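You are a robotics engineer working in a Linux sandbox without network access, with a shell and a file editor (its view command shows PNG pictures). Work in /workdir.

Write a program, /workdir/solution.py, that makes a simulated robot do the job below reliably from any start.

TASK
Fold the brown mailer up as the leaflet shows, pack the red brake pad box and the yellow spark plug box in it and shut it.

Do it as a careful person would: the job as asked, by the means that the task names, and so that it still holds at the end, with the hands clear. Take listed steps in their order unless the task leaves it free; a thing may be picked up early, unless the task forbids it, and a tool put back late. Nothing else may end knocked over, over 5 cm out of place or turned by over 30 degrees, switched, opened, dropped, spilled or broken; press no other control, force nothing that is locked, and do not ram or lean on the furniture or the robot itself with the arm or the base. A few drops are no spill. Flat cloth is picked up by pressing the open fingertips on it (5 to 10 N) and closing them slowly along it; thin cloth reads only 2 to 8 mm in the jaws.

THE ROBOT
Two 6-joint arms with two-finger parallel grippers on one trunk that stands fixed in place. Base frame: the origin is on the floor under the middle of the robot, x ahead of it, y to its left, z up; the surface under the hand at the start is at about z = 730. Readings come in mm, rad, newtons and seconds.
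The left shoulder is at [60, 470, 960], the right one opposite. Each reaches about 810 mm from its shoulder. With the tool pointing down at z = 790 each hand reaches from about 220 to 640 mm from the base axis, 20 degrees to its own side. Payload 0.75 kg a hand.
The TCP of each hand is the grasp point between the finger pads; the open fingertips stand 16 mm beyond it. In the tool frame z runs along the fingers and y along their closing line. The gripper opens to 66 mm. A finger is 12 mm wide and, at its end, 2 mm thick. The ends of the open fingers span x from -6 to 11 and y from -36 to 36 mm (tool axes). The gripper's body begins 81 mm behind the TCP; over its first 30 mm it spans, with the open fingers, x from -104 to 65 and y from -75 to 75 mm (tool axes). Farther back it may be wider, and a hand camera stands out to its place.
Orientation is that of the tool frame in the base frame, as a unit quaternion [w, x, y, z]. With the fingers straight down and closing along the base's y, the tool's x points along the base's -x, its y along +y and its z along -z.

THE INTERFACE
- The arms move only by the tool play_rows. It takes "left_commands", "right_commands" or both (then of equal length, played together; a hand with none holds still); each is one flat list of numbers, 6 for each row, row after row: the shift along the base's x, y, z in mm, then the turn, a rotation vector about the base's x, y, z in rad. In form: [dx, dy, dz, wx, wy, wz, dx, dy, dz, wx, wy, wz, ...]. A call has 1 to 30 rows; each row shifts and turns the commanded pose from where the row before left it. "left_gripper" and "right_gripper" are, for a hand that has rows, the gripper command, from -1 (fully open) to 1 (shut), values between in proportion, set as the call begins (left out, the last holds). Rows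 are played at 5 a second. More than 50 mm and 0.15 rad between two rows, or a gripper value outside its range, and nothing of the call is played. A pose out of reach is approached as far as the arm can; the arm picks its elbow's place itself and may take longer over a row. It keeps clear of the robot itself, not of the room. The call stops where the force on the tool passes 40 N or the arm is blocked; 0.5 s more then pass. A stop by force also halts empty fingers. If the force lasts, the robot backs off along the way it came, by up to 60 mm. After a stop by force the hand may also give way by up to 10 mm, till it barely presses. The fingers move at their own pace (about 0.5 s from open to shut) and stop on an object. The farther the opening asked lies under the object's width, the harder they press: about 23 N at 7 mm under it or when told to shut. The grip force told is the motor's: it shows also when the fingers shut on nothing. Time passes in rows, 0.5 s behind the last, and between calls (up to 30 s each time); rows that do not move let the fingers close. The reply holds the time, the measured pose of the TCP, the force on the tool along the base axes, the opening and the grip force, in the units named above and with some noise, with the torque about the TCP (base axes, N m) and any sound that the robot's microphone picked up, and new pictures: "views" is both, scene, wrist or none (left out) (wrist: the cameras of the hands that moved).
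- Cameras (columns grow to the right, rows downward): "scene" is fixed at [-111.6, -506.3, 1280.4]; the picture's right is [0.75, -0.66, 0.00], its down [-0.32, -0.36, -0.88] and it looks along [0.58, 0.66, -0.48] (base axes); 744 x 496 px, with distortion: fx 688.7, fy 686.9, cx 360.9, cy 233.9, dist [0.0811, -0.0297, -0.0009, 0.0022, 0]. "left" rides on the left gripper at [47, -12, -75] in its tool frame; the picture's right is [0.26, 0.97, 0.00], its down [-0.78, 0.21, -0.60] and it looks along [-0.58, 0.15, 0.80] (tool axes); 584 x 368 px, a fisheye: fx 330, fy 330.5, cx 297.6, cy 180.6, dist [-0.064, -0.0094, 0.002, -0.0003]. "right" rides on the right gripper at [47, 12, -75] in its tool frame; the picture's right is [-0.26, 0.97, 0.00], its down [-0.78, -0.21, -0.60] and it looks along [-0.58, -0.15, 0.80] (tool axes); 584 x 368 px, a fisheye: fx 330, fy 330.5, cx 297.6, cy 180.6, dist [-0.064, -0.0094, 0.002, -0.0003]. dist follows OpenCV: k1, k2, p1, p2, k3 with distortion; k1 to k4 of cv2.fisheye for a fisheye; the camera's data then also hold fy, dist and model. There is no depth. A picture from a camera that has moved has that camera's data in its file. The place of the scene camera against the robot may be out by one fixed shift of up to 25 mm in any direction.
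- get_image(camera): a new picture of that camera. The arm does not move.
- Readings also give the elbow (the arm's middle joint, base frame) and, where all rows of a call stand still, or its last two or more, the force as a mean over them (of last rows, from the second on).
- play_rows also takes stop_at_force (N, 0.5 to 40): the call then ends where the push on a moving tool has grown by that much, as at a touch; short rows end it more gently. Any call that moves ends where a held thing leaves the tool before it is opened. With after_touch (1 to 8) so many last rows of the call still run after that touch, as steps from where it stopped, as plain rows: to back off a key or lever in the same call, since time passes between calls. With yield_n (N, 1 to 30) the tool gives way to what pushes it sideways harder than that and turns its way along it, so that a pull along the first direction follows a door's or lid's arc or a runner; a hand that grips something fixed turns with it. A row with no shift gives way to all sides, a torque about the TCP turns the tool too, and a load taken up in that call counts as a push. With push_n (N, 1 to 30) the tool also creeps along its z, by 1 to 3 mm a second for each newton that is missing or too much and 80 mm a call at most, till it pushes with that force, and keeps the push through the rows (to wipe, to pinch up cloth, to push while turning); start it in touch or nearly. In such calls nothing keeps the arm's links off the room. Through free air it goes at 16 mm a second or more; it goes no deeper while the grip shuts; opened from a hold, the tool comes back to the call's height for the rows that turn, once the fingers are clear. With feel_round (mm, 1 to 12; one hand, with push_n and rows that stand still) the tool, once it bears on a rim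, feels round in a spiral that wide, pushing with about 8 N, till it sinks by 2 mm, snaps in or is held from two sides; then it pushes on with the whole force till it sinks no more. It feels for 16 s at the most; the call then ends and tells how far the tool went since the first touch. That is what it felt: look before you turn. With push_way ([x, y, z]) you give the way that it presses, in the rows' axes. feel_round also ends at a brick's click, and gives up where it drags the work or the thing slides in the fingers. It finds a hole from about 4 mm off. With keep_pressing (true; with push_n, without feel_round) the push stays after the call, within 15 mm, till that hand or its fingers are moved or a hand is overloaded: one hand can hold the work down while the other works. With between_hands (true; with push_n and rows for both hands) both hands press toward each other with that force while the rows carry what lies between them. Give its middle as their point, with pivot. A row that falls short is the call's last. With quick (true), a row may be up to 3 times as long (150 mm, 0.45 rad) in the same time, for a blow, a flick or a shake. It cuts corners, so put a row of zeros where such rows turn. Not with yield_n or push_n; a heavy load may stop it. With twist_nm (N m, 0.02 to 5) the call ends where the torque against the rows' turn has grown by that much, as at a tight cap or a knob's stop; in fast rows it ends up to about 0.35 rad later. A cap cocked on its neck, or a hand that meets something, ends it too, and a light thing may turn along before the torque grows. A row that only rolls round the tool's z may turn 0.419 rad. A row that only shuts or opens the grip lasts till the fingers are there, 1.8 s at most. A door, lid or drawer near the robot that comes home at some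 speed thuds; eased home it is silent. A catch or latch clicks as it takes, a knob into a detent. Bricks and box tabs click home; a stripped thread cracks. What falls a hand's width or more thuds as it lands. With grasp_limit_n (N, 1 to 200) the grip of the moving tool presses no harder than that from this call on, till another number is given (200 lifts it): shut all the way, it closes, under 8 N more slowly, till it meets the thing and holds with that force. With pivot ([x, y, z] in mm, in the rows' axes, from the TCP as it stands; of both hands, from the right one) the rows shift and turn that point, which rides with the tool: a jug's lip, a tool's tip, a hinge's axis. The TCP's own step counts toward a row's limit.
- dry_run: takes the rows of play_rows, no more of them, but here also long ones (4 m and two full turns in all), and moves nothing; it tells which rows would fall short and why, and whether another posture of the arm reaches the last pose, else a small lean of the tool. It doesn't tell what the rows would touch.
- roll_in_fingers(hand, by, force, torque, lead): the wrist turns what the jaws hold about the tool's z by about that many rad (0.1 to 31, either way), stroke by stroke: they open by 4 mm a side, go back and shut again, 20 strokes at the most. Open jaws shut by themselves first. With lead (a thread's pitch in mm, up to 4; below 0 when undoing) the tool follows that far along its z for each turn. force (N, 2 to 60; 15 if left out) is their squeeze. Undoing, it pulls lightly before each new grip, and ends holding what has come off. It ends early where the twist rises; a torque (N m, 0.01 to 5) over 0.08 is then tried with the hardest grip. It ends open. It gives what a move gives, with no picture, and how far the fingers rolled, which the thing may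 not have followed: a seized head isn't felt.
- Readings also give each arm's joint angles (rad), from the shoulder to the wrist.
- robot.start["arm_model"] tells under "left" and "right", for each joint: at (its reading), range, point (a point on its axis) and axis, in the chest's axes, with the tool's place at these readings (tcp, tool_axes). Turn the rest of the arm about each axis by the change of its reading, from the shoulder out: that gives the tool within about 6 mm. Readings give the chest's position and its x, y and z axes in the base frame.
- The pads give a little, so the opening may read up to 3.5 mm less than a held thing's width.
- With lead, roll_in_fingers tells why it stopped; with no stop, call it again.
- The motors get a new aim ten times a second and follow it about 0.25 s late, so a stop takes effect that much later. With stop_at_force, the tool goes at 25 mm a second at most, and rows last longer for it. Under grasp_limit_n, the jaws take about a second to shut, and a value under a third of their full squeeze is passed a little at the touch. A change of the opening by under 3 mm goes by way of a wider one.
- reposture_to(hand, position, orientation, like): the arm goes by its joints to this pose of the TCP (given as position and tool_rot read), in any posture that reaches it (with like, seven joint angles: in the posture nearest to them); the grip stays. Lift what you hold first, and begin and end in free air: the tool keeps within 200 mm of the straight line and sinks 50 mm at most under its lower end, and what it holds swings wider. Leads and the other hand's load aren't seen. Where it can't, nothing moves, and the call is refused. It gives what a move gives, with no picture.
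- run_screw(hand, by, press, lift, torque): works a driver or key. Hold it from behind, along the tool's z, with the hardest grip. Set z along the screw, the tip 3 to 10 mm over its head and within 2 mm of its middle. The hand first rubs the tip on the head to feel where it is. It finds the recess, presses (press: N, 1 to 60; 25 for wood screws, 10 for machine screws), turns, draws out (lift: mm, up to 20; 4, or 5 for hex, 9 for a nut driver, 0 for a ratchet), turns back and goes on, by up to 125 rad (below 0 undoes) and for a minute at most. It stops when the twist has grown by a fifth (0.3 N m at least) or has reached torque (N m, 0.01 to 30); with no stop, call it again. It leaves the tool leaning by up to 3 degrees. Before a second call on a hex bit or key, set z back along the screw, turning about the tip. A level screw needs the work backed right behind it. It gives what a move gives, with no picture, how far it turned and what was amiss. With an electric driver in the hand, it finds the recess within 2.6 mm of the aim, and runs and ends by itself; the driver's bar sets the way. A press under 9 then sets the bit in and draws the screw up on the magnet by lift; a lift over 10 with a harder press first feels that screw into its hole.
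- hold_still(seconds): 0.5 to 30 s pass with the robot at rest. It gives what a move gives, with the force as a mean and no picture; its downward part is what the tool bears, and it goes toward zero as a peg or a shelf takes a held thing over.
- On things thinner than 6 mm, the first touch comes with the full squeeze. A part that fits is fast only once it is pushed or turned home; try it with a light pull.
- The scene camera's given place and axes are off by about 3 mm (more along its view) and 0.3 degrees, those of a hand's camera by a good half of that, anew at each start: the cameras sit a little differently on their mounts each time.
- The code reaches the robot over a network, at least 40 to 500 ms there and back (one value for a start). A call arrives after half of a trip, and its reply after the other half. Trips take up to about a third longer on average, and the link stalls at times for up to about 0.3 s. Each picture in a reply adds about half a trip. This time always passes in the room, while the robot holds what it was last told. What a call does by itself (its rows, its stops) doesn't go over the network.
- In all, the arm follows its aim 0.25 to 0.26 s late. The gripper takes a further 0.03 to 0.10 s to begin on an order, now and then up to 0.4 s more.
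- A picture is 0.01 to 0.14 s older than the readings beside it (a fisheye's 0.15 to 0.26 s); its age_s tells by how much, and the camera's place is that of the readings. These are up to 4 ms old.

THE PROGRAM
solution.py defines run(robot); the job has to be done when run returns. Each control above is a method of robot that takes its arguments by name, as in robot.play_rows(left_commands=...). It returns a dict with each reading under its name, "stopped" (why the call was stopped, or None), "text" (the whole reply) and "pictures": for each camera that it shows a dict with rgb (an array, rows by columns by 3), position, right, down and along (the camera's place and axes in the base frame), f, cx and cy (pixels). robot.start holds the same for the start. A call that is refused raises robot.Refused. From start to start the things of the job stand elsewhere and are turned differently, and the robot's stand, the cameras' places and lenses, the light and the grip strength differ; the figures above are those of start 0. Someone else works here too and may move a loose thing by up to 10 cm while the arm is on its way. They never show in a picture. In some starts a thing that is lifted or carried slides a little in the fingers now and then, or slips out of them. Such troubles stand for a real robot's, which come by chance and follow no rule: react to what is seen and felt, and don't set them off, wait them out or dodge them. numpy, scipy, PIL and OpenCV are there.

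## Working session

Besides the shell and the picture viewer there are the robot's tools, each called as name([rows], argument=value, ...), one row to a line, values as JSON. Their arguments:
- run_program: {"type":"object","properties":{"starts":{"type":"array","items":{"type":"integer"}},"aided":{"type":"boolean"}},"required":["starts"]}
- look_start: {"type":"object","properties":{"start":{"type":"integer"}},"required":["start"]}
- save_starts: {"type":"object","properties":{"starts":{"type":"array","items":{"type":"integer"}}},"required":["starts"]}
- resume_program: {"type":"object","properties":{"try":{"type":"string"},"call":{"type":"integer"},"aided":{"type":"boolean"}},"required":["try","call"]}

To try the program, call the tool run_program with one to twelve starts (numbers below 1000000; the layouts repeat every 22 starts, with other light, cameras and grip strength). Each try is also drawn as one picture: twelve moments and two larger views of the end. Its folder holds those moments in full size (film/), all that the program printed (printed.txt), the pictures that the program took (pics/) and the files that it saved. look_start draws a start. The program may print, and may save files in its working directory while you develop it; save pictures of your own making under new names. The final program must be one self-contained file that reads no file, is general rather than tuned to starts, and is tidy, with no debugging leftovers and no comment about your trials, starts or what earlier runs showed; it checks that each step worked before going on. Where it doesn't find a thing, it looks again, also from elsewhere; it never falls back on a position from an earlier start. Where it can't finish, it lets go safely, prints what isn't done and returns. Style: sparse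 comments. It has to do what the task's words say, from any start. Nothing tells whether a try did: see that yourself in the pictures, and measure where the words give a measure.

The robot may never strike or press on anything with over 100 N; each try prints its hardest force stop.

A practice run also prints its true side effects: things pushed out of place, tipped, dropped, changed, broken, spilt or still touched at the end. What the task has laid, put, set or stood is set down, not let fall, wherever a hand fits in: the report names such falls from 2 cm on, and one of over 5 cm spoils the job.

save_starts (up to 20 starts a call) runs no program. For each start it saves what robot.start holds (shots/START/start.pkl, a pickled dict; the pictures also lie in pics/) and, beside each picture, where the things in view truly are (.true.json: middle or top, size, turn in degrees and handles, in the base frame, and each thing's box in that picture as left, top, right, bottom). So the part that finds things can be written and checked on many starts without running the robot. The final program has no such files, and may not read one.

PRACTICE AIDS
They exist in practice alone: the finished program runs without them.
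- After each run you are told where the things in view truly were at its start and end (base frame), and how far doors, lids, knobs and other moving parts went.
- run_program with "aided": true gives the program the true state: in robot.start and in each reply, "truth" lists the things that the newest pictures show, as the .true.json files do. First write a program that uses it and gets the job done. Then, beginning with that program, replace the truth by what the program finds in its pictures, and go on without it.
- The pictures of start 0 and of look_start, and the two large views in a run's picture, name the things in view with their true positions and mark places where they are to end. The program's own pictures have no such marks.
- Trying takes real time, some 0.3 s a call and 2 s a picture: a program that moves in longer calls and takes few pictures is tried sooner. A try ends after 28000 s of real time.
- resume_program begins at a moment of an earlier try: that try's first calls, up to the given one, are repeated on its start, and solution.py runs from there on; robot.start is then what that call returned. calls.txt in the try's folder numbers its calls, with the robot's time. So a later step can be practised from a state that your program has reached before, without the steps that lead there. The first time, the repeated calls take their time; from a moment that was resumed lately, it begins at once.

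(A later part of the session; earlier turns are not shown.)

View /workdir/tmp/a.png

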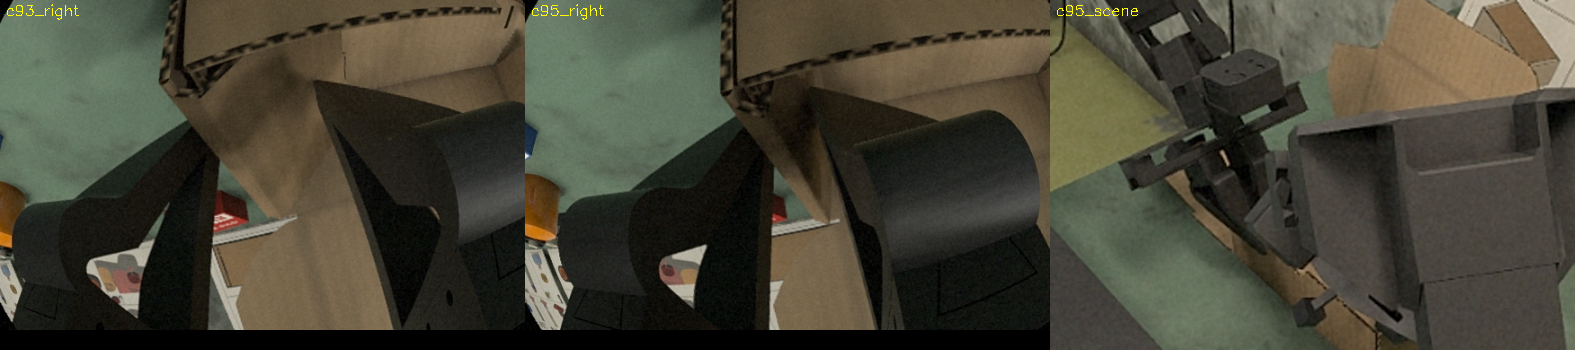

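```bash
cd /workdir; wc -l src/*.py; cat mk.sh lg.sh
```

```text
  129 src/base.py
   97 src/debug.py
   11 src/exp.py
   32 src/exp_cal.py
   43 src/mailer.py
  124 src/rig.py
   33 src/rig0.py
   75 src/rig1.py
  193 src/steps.py
  165 src/steps_crack.py
  902 total
cd /workdir; cat src/base.py src/rig.py src/mailer.py src/debug.py src/steps.py src/exp.py > solution.py
cd /workdir; d=$(ls -d runs/* | tail -1); date +%T; echo $d; tail -n +${1:-1} $d/log.txt | sed 's/ F\[[^]]*\]//g; s/\.[0-9]*\([] ]\)/\1/g; s/\[ */[/g; s/ g0 / /'
```

```bash
cd /workdir; cat src/base.py src/rig.py src/mailer.py
```

```text
import numpy as np
import cv2
from scipy.spatial.transform import Rotation as Rot

HANDS = ('left', 'right')
SIGN = {'left': 1, 'right': -1}
EX, EY, EZ = np.eye(3)


def vec(*a):
    return np.array(a, float)


def unit(v):
    return np.asarray(v, float) / np.linalg.norm(v)


def rot(v):
    return Rot.from_rotvec(v).as_matrix()


def rotvec(R):
    return Rot.from_matrix(R).as_rotvec()


def pose(R, p):
    T = np.eye(4)
    T[:3, :3], T[:3, 3] = R, p
    return T


def inv(T):
    return pose(T[:3, :3].T, -T[:3, :3].T @ T[:3, 3])


def apply(T, P):
    return np.asarray(P, float) @ T[:3, :3].T + T[:3, 3]


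def axes(z, x):
    """Tool orientation with the fingers along z and the camera side nearest to x."""
    z = unit(z)
    x = unit(x - np.dot(x, z) * z)
    return np.stack([x, np.cross(z, x), z], 1)


def blend(A, B, t):
    return pose(rot(t * rotvec(B[:3, :3] @ A[:3, :3].T)) @ A[:3, :3], A[:3, 3] + t * (B[:3, 3] - A[:3, 3]))


def read_pose(reply, hand):
    w, x, y, z = reply[hand + '_tool_rot']
    return pose(Rot.from_quat([x, y, z, w]).as_matrix(), reply[hand + '_position'])


UPPER, FORE, TOOL, BEND = 305.9, 300.0, 199.7, 0.1974
LIMITS = vec((-3.05, 3.05), (-1.81, 1.22), (0.035, 3.1), (-3.05, 3.05), (-1.83, 2.19), (-3.05, 3.05))


def shoulder(hand):
    return vec(60, 470 * SIGN[hand], 960)


def joints_for(hand, T):
    """Joint angles for a tool pose and the reach that is left over (mm)."""
    s = SIGN[hand]
    w = T[:3, 3] - TOOL * T[:3, 2] - shoulder(hand)
    az, r, d = np.arctan2(w[1], w[0]), np.hypot(w[0], w[1]), np.linalg.norm(w)
    spare = UPPER + FORE - d
    d = min(d, UPPER + FORE - 1e-3)
    up = np.arctan2(r, w[2]) - np.arccos(np.clip((UPPER ** 2 + d * d - FORE ** 2) / (2 * UPPER * d), -1, 1))
    fore = np.arctan2(r - UPPER * np.sin(up), w[2] - UPPER * np.cos(up)) % (2 * np.pi)
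    L = (rot(az * EZ) @ rot(fore * EY)).T @ T[:3, :3]
    a, b, c = Rot.from_matrix(L).as_euler('ZYZ')
    return vec(-s * az, up - BEND, fore - up + BEND, -s * a, b, -s * c), spare


def pose_for(hand, q):
    s = SIGN[hand]
    Rz, up, fore = rot(-s * q[0] * EZ), q[1] + BEND, q[1] + q[2]
    wrist = shoulder(hand) + Rz @ vec(UPPER * np.sin(up) + FORE * np.sin(fore), 0, UPPER * np.cos(up) + FORE * np.cos(fore))
    R = Rz @ Rot.from_euler('YZY', (fore, -s * q[3], q[4])).as_matrix() @ rot(-s * q[5] * EZ)
    return pose(R, wrist + TOOL * R[:, 2])


def jacobian(hand, q, point):
    """How a point that rides with the tool moves with each joint (mm per rad)."""
    s = SIGN[hand]
    Rz, root = rot(-s * q[0] * EZ), shoulder(hand)
    elbow = root + UPPER * Rz @ rot((q[1] + BEND) * EY) @ EZ
    fore = Rz @ rot((q[1] + q[2]) * EY) @ EZ
    wrist, bend = elbow + FORE * fore, rot(-s * q[3] * fore) @ Rz @ EY
    ways = (-s * EZ, Rz @ EY, Rz @ EY, -s * fore, bend, -s * rot(q[4] * bend) @ fore)
    return np.cross(ways, point - np.array([root, root, elbow, wrist, wrist, wrist])).T


def twist(x):
    """A small pose from a shift (mm) and a turn (in mm at a 200 mm lever)."""
    return pose(rot(np.asarray(x[3:6]) / 200), x[:3])


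def untwist(T):
    return np.r_[T[:3, 3], 200 * rotvec(T[:3, :3])]


class ArmModel:
    """Maps the pose that an arm reads to where its tool truly is: joint offsets, stand and camera mount."""
    PRIOR = np.r_[[6] * 6, 3, 3, 3, 1.5, 1.5, 1.5, 2, 2, 2, 0.7, 0.7, 0.7]
    CENTRE = pose(np.eye(3), (330, 0, 780))

    def __init__(self, hand):
        self.hand, self.x = hand, np.zeros(18)

    def stand(self, x):
        return self.CENTRE @ twist(x[6:12]) @ inv(self.CENTRE)

    def true(self, T, x=None):
        x = self.x if x is None else x
        q = joints_for(self.hand, T)[0]
        return self.stand(x) @ pose_for(self.hand, q + x[:6] / 200) @ inv(pose_for(self.hand, q)) @ T

    def read(self, T):
        T = inv(self.stand(self.x)) @ T
        q = joints_for(self.hand, T)[0]
        return pose_for(self.hand, q - self.x[:6] / 200) @ inv(pose_for(self.hand, q)) @ T

    def camera(self, T, C, x=None):
        x = self.x if x is None else x
        return self.true(T, x) @ inv(T) @ C @ twist(x[12:])


TIP = pose(np.eye(3), (2.5, 0, 16))
PLAY = vec(2.8, 11.5, 6.5, 3.2, 3.1, 3.3) / 1000
GIVE = vec(0, 3.3, 1.0, 0, 10, 0) / 1000
STIFF = vec(43, 265, 227, 10, 37, 10.4) * 1000


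def sag(hand, q):
    """How far gravity pulls each joint from its aim."""
    elbow = UPPER * np.sin(q[1] + BEND)
    fore = FORE * np.sin(q[1] + q[2])
    out = 80 * (np.sin(q[1] + q[2]) * np.cos(q[4]) + np.cos(q[1] + q[2]) * np.sin(q[4]) * np.cos(q[3]))
    wrist = 80 * (np.cos(q[1] + q[2]) * np.sin(q[4]) + np.sin(q[1] + q[2]) * np.cos(q[4]) * np.cos(q[3]))
    return GIVE * 9.81e-3 * vec(0, 2.1 * elbow + 1.3 * fore + 0.9 * out, 1.3 * fore + 0.9 * out, 0, 0.9 * wrist, 0)


class Hand:
    """One arm. Poses are those of the point midway between the fingertips, as it truly stands."""

    def __init__(self, name, reply):
        self.name, self.sign, self.model = name, SIGN[name], ArmModel(name)
        self.slack, self.grip = np.zeros(6), -1.0
        self.take(reply)
        self.cmd = self.drive(self.reading)
        self.aim, self.goal = self.now, self.reading

    def take(self, reply):
        self.reading = read_pose(reply, self.name)
        self.opening = reply[self.name + '_opening']
        self.force = vec(*reply[self.name + '_contact_force'])

    @property
    def now(self):
        return self.model.true(self.reading) @ TIP

    def drive(self, T):
        q = joints_for(self.name, T)[0]
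        return pose_for(self.name, q + PLAY * self.slack - sag(self.name, q)) @ inv(pose_for(self.name, q)) @ T

    def row(self, G):
        T = self.model.read(G @ inv(TIP))
        step = joints_for(self.name, T)[0] - joints_for(self.name, self.goal)[0]
        self.slack = np.clip(self.slack + step / 0.0012, -1, 1)
        A, self.cmd = self.cmd, self.drive(T)
        self.aim, self.goal = G, T
        return np.r_[self.cmd[:3, 3] - A[:3, 3], rotvec(self.cmd[:3, :3] @ A[:3, :3].T)]

    def pressing(self, G, force):
        """The aim that makes the soft joints press with this force when the tips stand at G."""
        q = joints_for(self.name, self.model.read(G @ inv(TIP)))[0]
        T = pose_for(self.name, q)
        give = jacobian(self.name, q, (T @ TIP)[:3, 3]).T @ force / STIFF
        return G @ inv(T @ TIP) @ pose_for(self.name, q + give) @ TIP

    def trim(self):
        """In free air, what is left between aim and reading is an error in the tracked command."""
        self.cmd = self.drive(self.reading)
        self.goal = self.reading


def line(A, B, step=30, turn=0.11):
    n = max(np.linalg.norm(B[:3, 3] - A[:3, 3]) / step, np.linalg.norm(rotvec(B[:3, :3] @ A[:3, :3].T)) / turn)
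    n = max(1, int(np.ceil(n - 1e-6)))
    return [blend(A, B, (i + 1) / n) for i in range(n)]


def swing(hand, A, B, step=40, turn=0.13):
    """A straight path on which the tool turns the way that its wrist can follow."""
    a, b = (joints_for(hand.name, T @ inv(TIP))[0] for T in (A, B))
    for n in range(1, 200):
        path = [pose(pose_for(hand.name, a + t * (b - a))[:3, :3], A[:3, 3] + t * (B[:3, 3] - A[:3, 3])) for t in np.linspace(0, 1, n + 1)]
        if all(len(line(P, Q, step, turn)) == 1 for P, Q in zip(path, path[1:])):
            return path[1:-1] + [B]


def through(A, points, step=30, turn=0.11):
    path = []
    for B in points:
        path += line(A, B, step, turn)
        A = B
    return path


def moved(T, d):
    return pose(T[:3, :3], T[:3, 3] + d)


class Rig:
    def __init__(self, robot):
        self.robot, self.reply = robot, robot.start
        self.left, self.right = self.hands = [Hand(h, robot.start) for h in HANDS]

    def play(self, paths, grips=None, free=(), still=0, views='none', **options):
        """Plays the paths together. Hands named in free end clear of everything."""
        n = max(len(p) for p in paths.values()) + still
        for hand, grip in (grips or {}).items():
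            hand.grip = grip
        for k in range(0, n, 30):
            args = {}
            for hand, path in paths.items():
                rows = [hand.row(path[min(i, len(path) - 1)]) for i in range(k, min(n, k + 30))]
                args[hand.name + '_commands'] = [float(x) for x in np.ravel(rows)]
                args[hand.name + '_gripper'] = float(hand.grip)
            self.reply = self.robot.play_rows(**args, views=views if k + 30 >= n else 'none', **options)
            for hand in self.hands:
                hand.take(self.reply)
            halted = self.reply['stopped'] or any('out of reach' in key for key in self.reply)
            if halted:
                for hand in paths:
                    hand.cmd, hand.goal, hand.aim = hand.reading, hand.reading, hand.now
                    hand.slack[:] = 0
            self.noted(paths)
            if halted:
                return False
        for hand in free:
            hand.trim()
        return True

    def noted(self, paths):
        pass

    def go(self, hand, *points, step=30, turn=0.11, grip=None, free=False, **options):
        return self.play({hand: through(hand.aim, points, step, turn)}, None if grip is None else {hand: grip}, [hand] * free, **options)


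TABLE, CARD = 730, 3.0
WALL_U, EAR_V, SIDE_V, TOP_V, INNER_V, LID_U, WING_V, TUCK_U = 51.5, 90, 93.4, 151.5, 158, 109.5, 81.3, 209.1


def mirrored(half):
    return half + [(u, -v) for u, v in half[::-1]]


def make_panels():
    """name: (parent, point on the crease, way from the crease across the panel, outline in the flat blank)."""
    ear = [(54, 90), (54, 133), (58, 137), (92, 137), (107, 111), (107.5, 90)]
    panels = {
        'floor': (None, None, None, mirrored([(-WALL_U, SIDE_V), (WALL_U, SIDE_V)])),
        'front': ('floor', (-WALL_U, 0), (-1, 0), mirrored([(-100, 3), (-103, 8), (-LID_U, 10), (-LID_U, EAR_V), (-WALL_U, EAR_V)])),
        'back': ('floor', (WALL_U, 0), (1, 0), mirrored([(WALL_U, EAR_V), (LID_U, EAR_V)])),
        'lid': ('back', (LID_U, 0), (1, 0), mirrored([(LID_U, 82.5), (TUCK_U, 82.5)])),
        'tuck': ('lid', (TUCK_U, 0), (1, 0), mirrored([(TUCK_U, 77.5), (244, 77.5), (253, 75), (259.5, 68.5), (262, 59.5)]))}
    for side, s in SIGN.items():
        for name, parent, v, outline in (
                ('front ear', 'front', EAR_V, [(-u, v) for u, v in ear[::-1]]),
                ('back ear', 'back', EAR_V, ear),
                ('outer', 'floor', SIDE_V, [(-52, SIDE_V), (-52, TOP_V), (52, TOP_V), (52, SIDE_V)]),
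                ('top', side + ' outer', TOP_V, [(-49, TOP_V), (-48.5, INNER_V), (48.5, INNER_V), (49, TOP_V)]),
                ('inner', side + ' top', INNER_V, [(-48.5, INNER_V), (-46, 214.5), (-9, 214.5), (-8, 217.5), (8, 217.5), (9, 214.5), (46, 214.5), (48.5, INNER_V)]),
                ('wing', 'lid', WING_V, [(112, WING_V), (112, 88), (116, 99), (124, 110), (138, 122), (155, 131.5), (185.5, 131.5), (203.4, WING_V)])):
            panels[side + ' ' + name] = (parent, (0, s * v), (0, s), [(a, s * b) for a, b in outline[::s]])
    return panels


PANELS = make_panels()
CREASES = list(PANELS)[1:]


def panel_poses(angles):
    """Takes points of the flat blank to the floor's frame, for crease angles in degrees."""
    poses = {'floor': np.eye(4)}
    for name in CREASES:
        parent, point, way, _ = PANELS[name]
        R, p = rot(np.radians(angles.get(name, 0)) * vec(way[1], -way[0], 0)), vec(*point, CARD / 2)
        poses[name] = poses[parent] @ pose(R, p - R @ p)
    return poses
```

```bash
cd /workdir; cat src/debug.py src/steps.py src/exp.py
```

```text
import pickle, json, os, sys, copy
np.set_printoptions(precision=1, suppress=True, linewidth=200)
LOG = open('log.txt', 'w')
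def say(*a): print(*a, file=LOG, flush=True)
SHORT = {'front wall':'F','back wall':'B','left front ear':'lfe','right front ear':'rfe','left back ear':'lbe','right back ear':'rbe','left outer wall':'lo','right outer wall':'ro','left wall top':'lt','right wall top':'rt','left inner wall':'li','right inner wall':'ri','lid':'lid','left lid wing':'lw','right lid wing':'rw','tuck flap':'tuck'}
def truth_dict(r):
    return {SHORT[t['name'][13:]]: t['now'] for t in r.get('truth', []) if 'now' in t and t['name'][13:] in SHORT}
def truth_pose(r):
    T = {t['name']: t for t in r.get('truth', [])}
    if 'brown mailer' not in T: return None
    m = T['brown mailer']; A, B = [(0, 0)], [m['centre'][:2]]
    PP = panel_poses({LONG[k]: v for k, v in truth_dict(r).items()})
    for k, t in T.items():
        n = LONG.get(SHORT.get(k[13:]))
        if n and all(p == 'floor' or 'brown mailer ' + FULL[p] in T for p in chain(n)):
            A.append(apply(PP[n], (*PIVOT[n], 1.5))[:2]); B.append(t['pivot'][:2])
    from scipy.optimize import least_squares
    a0 = np.radians(m['yaw'] + 90); A, B = np.array(A), np.array(B)
    def res(x): return np.r_[np.ravel(A @ rot(EZ * x[2])[:2, :2].T + x[:2] - B), (x[2] - a0) * 57]
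    x = least_squares(res, [*m['centre'][:2], a0], loss='soft_l1').x
    return pose(rot(EZ * x[2]), (*x[:2], 730))
LONG = dict(F='front', B='back', lid='lid', tuck='tuck', **{s[0] + k: s + ' ' + v for s in HANDS for k, v in dict(fe='front ear', be='back ear', o='outer', t='top', i='inner', w='wing').items()})
FULL = {LONG[v]: k for k, v in SHORT.items()}
def chain(n): return [] if n == 'floor' else [PANELS[n][0]] + chain(PANELS[n][0])
PIVOT = {n: PANELS[n][1] for n in CREASES}
for s_ in HANDS:
    PIVOT[s_ + ' front ear'] = (-80.7, 90 * SIGN[s_]); PIVOT[s_ + ' back ear'] = (80.7, 90 * SIGN[s_]); PIVOT[s_ + ' wing'] = (158, WING_V * SIGN[s_])
LAST = {}
def truth_line(r):
    out = ['M%d,%d,%d %d t%d' % (*t['centre'], t['yaw'] + 90, t['tilt']) for t in r.get('truth', []) if t['name'] == 'brown mailer']
    if out == LAST.get('M'): out = []
    elif out: LAST['M'] = out
    return ' '.join(out + ['%s=%.0f' % kv for kv in sorted(truth_dict(r).items()) if abs(kv[1] - LAST.get(kv[0], 0)) > .9 and not LAST.update([kv])])
class DebugRig(Rig):
    def __init__(self, robot, s=None, state=None):
        super().__init__(robot)
        self.log, self.tag, self.M = [robot.start], '', truth_pose(robot.start)
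        if state:
            r = pickle.load(open('/workdir/runs/%s/log.pkl' % state[0], 'rb'))[state[1]]
            self.log = [None] * state[1] + [r]
            for h in self.hands:
                h.__dict__.update({k: v for k, v in r['hands'][h.name].items() if k != 'x'}); h.model.x = r['hands'][h.name]['x']
            self.M = r['M']
        elif s is not None:
            X = pickle.load(open('/workdir/tmp/cal_%d.pkl' % s, 'rb'))
            for h in self.hands: h.model.x = X[h.name]; h.aim = h.now
        for h in self.hands:
            if not hasattr(h, 'sent'): h.sent = h.reading
        still = robot.hold_still
        def hold_still(**k):
            self.reply = still(**k)
            for h in self.hands: h.take(self.reply)
            (lambda: self.noted([h for h in self.hands if h.now[2, 3] < 900]))()
        robot.hold_still = hold_still
        inner = Hand.row
        def row(h, G):
            r = inner(h, G); h.sent = pose(rot(r[3:]) @ h.sent[:3, :3], h.sent[:3, 3] + r[:3]); return r
        Hand.row = row
    def noted(self, paths):
        r = dict(self.reply); self.log.append(r)
        for c, p in r['pictures'].items(): cv2.imwrite('c%d_%s.png' % (len(self.log) - 1, c), p['rgb'][:, :, ::-1])
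        Mt = truth_pose(r)
        r['hands'] = {h.name: dict({k: copy.deepcopy(v) for k, v in h.__dict__.items() if k != 'model'}, x=h.model.x.copy()) for h in self.hands}
        r['M'] = self.M; r['job'] = (self.job.M, dict(self.job.angles))
        Mi = inv(self.M if Mt is None else Mt)
        s = ' | '.join('%s %s d%s F%s o%.0f g%.0f' % (h.name[0], self.tip(h, Mi), ((Mi @ h.now)[:3, 3] - (Mi @ h.aim)[:3, 3]).round().astype(int), (h.force @ self.M[:3, :3]).round().astype(int), h.opening, r[h.name + '_gripper_force']) for h in paths)
        extra = [(k[:5] + ':' + str(r[k]))[:110] for k in r if 'reach' in k or 'sound' in k or 'hear' in k]
        f = sys._getframe(2)
        while f.f_code.co_name in ('go', 'play', 'travel', 'sync'): f = f.f_back
        if getattr(self, 'quiet', 0) and not r['stopped'] and not extra: return
        say(len(self.log) - 1, f.f_code.co_name, ' '.join(s.split()), (r['stopped'] or '')[:75], *extra, truth_line(r))
    def tip(self, h, Mi):
        k = getattr(h, 'watch', 0)
        return apply(Mi @ h.now, (0, k * (h.opening / 2 + .5), 0))
    def sync(self, views=None):
        if views: self.play({self.left: [self.left.aim]}, views=views)
        M = truth_pose(self.reply)
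        if M is not None: self.M = M
    def at(self, p, z, x):
        return self.M @ pose(axes(vec(*z), vec(*x)), p)
    def save(self):
        pickle.dump(self.log, open('log.pkl', 'wb'))
class Debug:
    def look(self, views='both'):
        rig = self.rig
        if not OFFLINE:
            rig.sync(views); self.M = rig.M
            self.angles.update({LONG[k]: v for k, v in truth_dict(rig.reply).items()})
OFFLINE = False
def run(robot):
    rig = DebugRig(robot, START, STATE)
    job = type('J', (Debug, Job), {})(rig); job.M = rig.M; rig.job = job
    if STATE: job.M, job.angles = rig.log[-1]['job']
    try: script(job)
    finally: rig.save()


def grip_for(opening):
    return 1 - opening / 33


def lean(u, v):
    """The way up the fingers, leaning by these angles (degrees) toward u and v."""
    return unit((np.tan(np.radians(u)), np.tan(np.radians(v)), 1))


def heading(degrees):
    return rot(np.radians(degrees) * EZ) @ EX


def flat(x, y, yaw):
    return pose(rot(np.radians(yaw) * EZ), (x, y, TABLE))


def ramp(x, a, b):
    return float(np.clip((x - a) / (b - a), 0, 1))


def on_panel(name, point, angles):
    return apply(panel_poses(angles)[name], point)


def finger(tip, shaft, other, opening, flip):
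    """The pose that puts one fingertip at tip; the other finger lies toward other."""
    z = -unit(shaft)
    y = unit(other - np.dot(other, z) * z)
    return pose(np.stack([np.cross(flip * y, z), flip * y, z], 1), tip + y * (opening / 2 + 0.5))


def tool(tip, shaft, camera):
    return pose(axes(-unit(shaft), camera), tip)


def resting(point, toward, tilt, flip):
    """Both fingertips on the card, the hand leaning toward a heading; flip 1 has the camera on the lower side."""
    t = np.radians(tilt)
    return tool((*point, CARD + 4.5 * np.sin(t)), np.sin(t) * heading(toward) + np.cos(t) * EZ, flip * heading(toward))


def backed(T, d):
    return moved(T, -d * T[:3, 2])


class Job:
    def __init__(self, rig):
        self.rig, self.L, self.R = rig, rig.left, rig.right
        self.M, self.angles = None, {}

    def at(self, hand, T, force=(0, 0, 0)):
        return hand.pressing(self.M @ T, self.M[:3, :3] @ force)

    def travel(self, hand, *points, opening=None):
        path, A = [], hand.aim
        for B in points:
            path += swing(hand, A, B)
            A = B
        return self.rig.play({hand: path}, None if opening is None else {hand: grip_for(opening)}, free=[hand])

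    def park(self, hand):
        T = tool((310, 60 + 270 * hand.sign, TABLE + 200), EZ, heading(180 - 45 * hand.sign))
        self.travel(hand, pose(hand.aim[:3, :3], (*hand.aim[:2, 3], max(hand.aim[2, 3], TABLE + 110))), T)

    def press(self, hand, T, force, opening=60):
        T = hand.rest = self.M @ T
        self.travel(hand, moved(T, 110 * EZ), moved(T, 25 * EZ), opening=opening)
        self.rig.go(hand, moved(T, 7 * EZ), step=8, free=True)
        return self.rig.go(hand, T, hand.pressing(T, -force * EZ), step=4)

    def unpress(self, hand):
        self.rig.go(hand, hand.rest, moved(hand.rest, 10 * EZ), step=5)
        self.rig.go(hand, moved(hand.rest, 110 * EZ), free=True)

    def drag(self, hand, T, shift):
        """Slides the blank under two fingertips."""
        self.press(hand, T, 8)
        A, hand.rest = hand.rest, moved(hand.rest, shift)
        path = [hand.pressing(P, 4.5 * unit(shift) - 8 * EZ) for P in [A] + line(A, hand.rest, 10)]
        self.rig.go(hand, *path, hand.pressing(hand.rest, -8 * EZ), step=12)
        self.M = moved(self.M, shift)
        self.unpress(hand)

    def overhang(self):
        for _ in range(4):
            short = self.edge + 16 - apply(self.M, (84, 116, 0))[1]
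            if short < 9:
                break
            self.drag(self.L, resting((35, 60), 0, 0, -1), short * EY)
            self.look()

    def lift_wall(self, wall, goal):
        """Pinches the wall's left ear where it overhangs the table, lays the blank at goal and creases the wall."""
        L, s, ear = self.L, 1 if wall == 'back' else -1, 'left %s ear' % wall
        grasp = pose(axes(-heading(90 - 15 * s), s * EX), (85 * s, 119, CARD / 2))
        at = lambda M, a: M @ panel_poses({wall: a, ear: np.interp(a, (30, 110, 150), (14, 0, -18))})[ear] @ grasp
        T = moved(at(self.M, 0), -5 * EZ)
        self.travel(L, moved(T, vec(0, 70, 90)), moved(T, 55 * EY), opening=44)
        self.rig.go(L, T, step=12, free=True)
        self.rig.go(L, T, grip=1, still=5)
        path = [at(self.M, a) for a in (6, 12, 18)] + [at(M, 22) for M in line(self.M, goal, 12, 0.06)]
        self.rig.go(L, *path)
        self.M = goal
        self.rig.go(L, *[at(goal, a) for a in np.arange(30, 121, 6)], views='both')
        self.rig.go(L, *[at(goal, a) for a in np.linspace(124, 151, 7)], views='both')
        self.rig.robot.hold_still(seconds=12)
        self.rig.go(L, *[at(goal, a) for a in np.linspace(145, 90, 10)])
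        self.rig.go(L, L.aim, grip=grip_for(30), still=3)
        self.rig.go(L, backed(L.aim, 50), free=True, views='both')
        self.angles[wall] = 88

    def hold(self, hand, tilt, w=40):
        """Pinches the front wall from above, leaning to the hand's own side."""
        s = hand.sign
        hand.grasp = tool((-WALL_U, s * w, 38), lean(0, s * tilt), s * EY)
        T = self.M @ hand.grasp
        self.travel(hand, moved(backed(T, 60), 60 * EZ), backed(T, 45), opening=36)
        self.rig.go(hand, T, step=10, free=True)
        self.rig.go(hand, T, grip=1, still=5)

    def bear(self, hand, force=9):
        T = self.M @ hand.grasp
        self.rig.go(hand, hand.pressing(T, -force * EZ), step=3)

    def let_go(self, hand):
        self.bear(hand, 0)
        self.rig.go(hand, hand.aim, grip=grip_for(24), still=3)
        self.rig.go(hand, backed(hand.aim, 50), moved(backed(hand.aim, 70), 50 * EZ), free=True)

    def carry(self, hand, goal):
        self.rig.go(hand, *[moved(M @ hand.grasp, 2 * EZ) for M in line(self.M, goal, 12, 0.05)], goal @ hand.grasp)
        self.M = goal

    def fold_ear(self, hand, wall):
        s, k, ear = hand.sign, 1 if wall == 'back' else -1, '%s %s ear' % (hand.name, wall)

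        def at(a, rho=37, off=5):
            tip = on_panel(ear, (k * (WALL_U + 27), s * (EAR_V + rho), -off), {wall: 87 - 3 * k, ear: a})
            return self.M @ tool(tip, lean(-k * np.interp(a, (20, 120), (-10, 10 + 17 * k)), s * 54), k * EX)
        first = at(0, 35, 22)
        self.travel(hand, moved(backed(first, 60), 30 * EZ), backed(first, 40), opening=0)
        self.rig.go(hand, first, step=15, free=True)
        self.rig.go(hand, *[at(a, 37 - 5 * ramp(a, 90, 140)) for a in np.linspace(0, 140, 13)], views='both')
        self.rig.robot.hold_still(seconds=8)
        self.angles[ear] = 80
        self.rig.go(hand, *[at(a) for a in (120, 100, 80)], backed(at(70), 70), free=True)

    def fold_side(self, hand, holder, goal):
        s, side = hand.sign, hand.name

        def at(w, z, tilt, opening=0):
            return finger(vec(-3, s * w, z), lean(-np.interp(tilt, (15, 45), (28, 5)), s * tilt), s * EY, opening, s)

        def under(a, tilt, rho=102):
            c, n = np.cos(np.radians(a)), np.sin(np.radians(a))
            return at(SIDE_V + rho * c + 3 * n, CARD / 2 + rho * n - 3 * c, tilt)

        def over(b, tilt, opening=0, rho=36):
            c, n = np.cos(np.radians(b)), np.sin(np.radians(b))
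            return at(91 - rho * n + 5 * c, 61 + rho * c + 4 * n, tilt, opening)

        def tilted(a):
            R, p = rot(np.radians(a) * s * EX), vec(0, -s * 95, 0)
            return self.M @ pose(R, p - R @ p + a / 3 * EZ)

        def both(frames, poses, **options):
            return self.rig.play({holder: [M @ holder.grasp for M in frames], hand: [M @ T for M, T in zip(frames, poses)]}, **options)
        self.rig.go(holder, *[tilted(a) @ holder.grasp for a in np.linspace(2, 13, 6)])
        first = tilted(13) @ under(-18, 58, 112)
        self.travel(hand, moved(first, self.M[:3, :3] @ (0, s * 45, 80)), moved(first, self.M[:3, :3] @ (0, s * 35, 10)), opening=0)
        self.rig.go(hand, first, step=12, free=True, views='both')
        t = np.linspace(0, 1, 9)[1:]
        both([tilted(13 - 13 * x) for x in t], [under(-18 + 48 * x, 58 - 13 * x, 112 - 10 * x) for x in t], views='both')
        self.bear(holder)
        self.rig.go(hand, *[self.M @ under(a, 45) for a in np.linspace(36, 90, 10)], views='both')
        self.angles[side + ' outer'] = 90
        self.bear(holder, 0)
        frames = line(self.M, goal, 12, 0.05)
        both(frames, [under(90, 45)] * len(frames))
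        self.M = goal
        self.bear(holder)
        self.rig.go(hand, *[self.M @ over(b, 45 - b / 3) for b in np.linspace(10, 70, 7)], views='both')
        self.angles.update({side + ' top': 45, side + ' inner': 45})
        self.rig.go(hand, self.M @ over(72, 21, 22), self.M @ over(75, 20, 46), grip=grip_for(46), still=2)
        for b, tilt, opening in ((95, 18, 46), (115, 10, 42), (135, 4, 34), (155, 0, 24)):
            self.rig.go(hand, self.M @ over(b, tilt, opening), step=5, grip=grip_for(opening), views='both')
        self.angles.update({side + ' top': 90, side + ' inner': 90})
        self.rig.go(hand, self.M @ at(85, 26, 0, 9), step=4, grip=1, still=5, views='both')
        self.rig.go(hand, hand.aim, grip=grip_for(26), still=3)
        self.rig.go(hand, backed(hand.aim, 45), moved(backed(hand.aim, 70), s * 60 * EY), free=True, views="both")


START, STATE = 4, ('033_start4', 76)
def script(j):
    L, R = j.L, j.R
    at = lambda u, w=103: j.M @ tool((u, -w, 112), lean(0, -62), -EX)
    j.travel(R, at(40, 180), at(115, 160), at(115))
    j.rig.go(R, at(42), step=6, still=15)
    j.rig.go(R, at(90), at(90, 180), step=10, free=True)
    j.fold_side(R, L, flat(370, 30, 0))
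    j.look()
```

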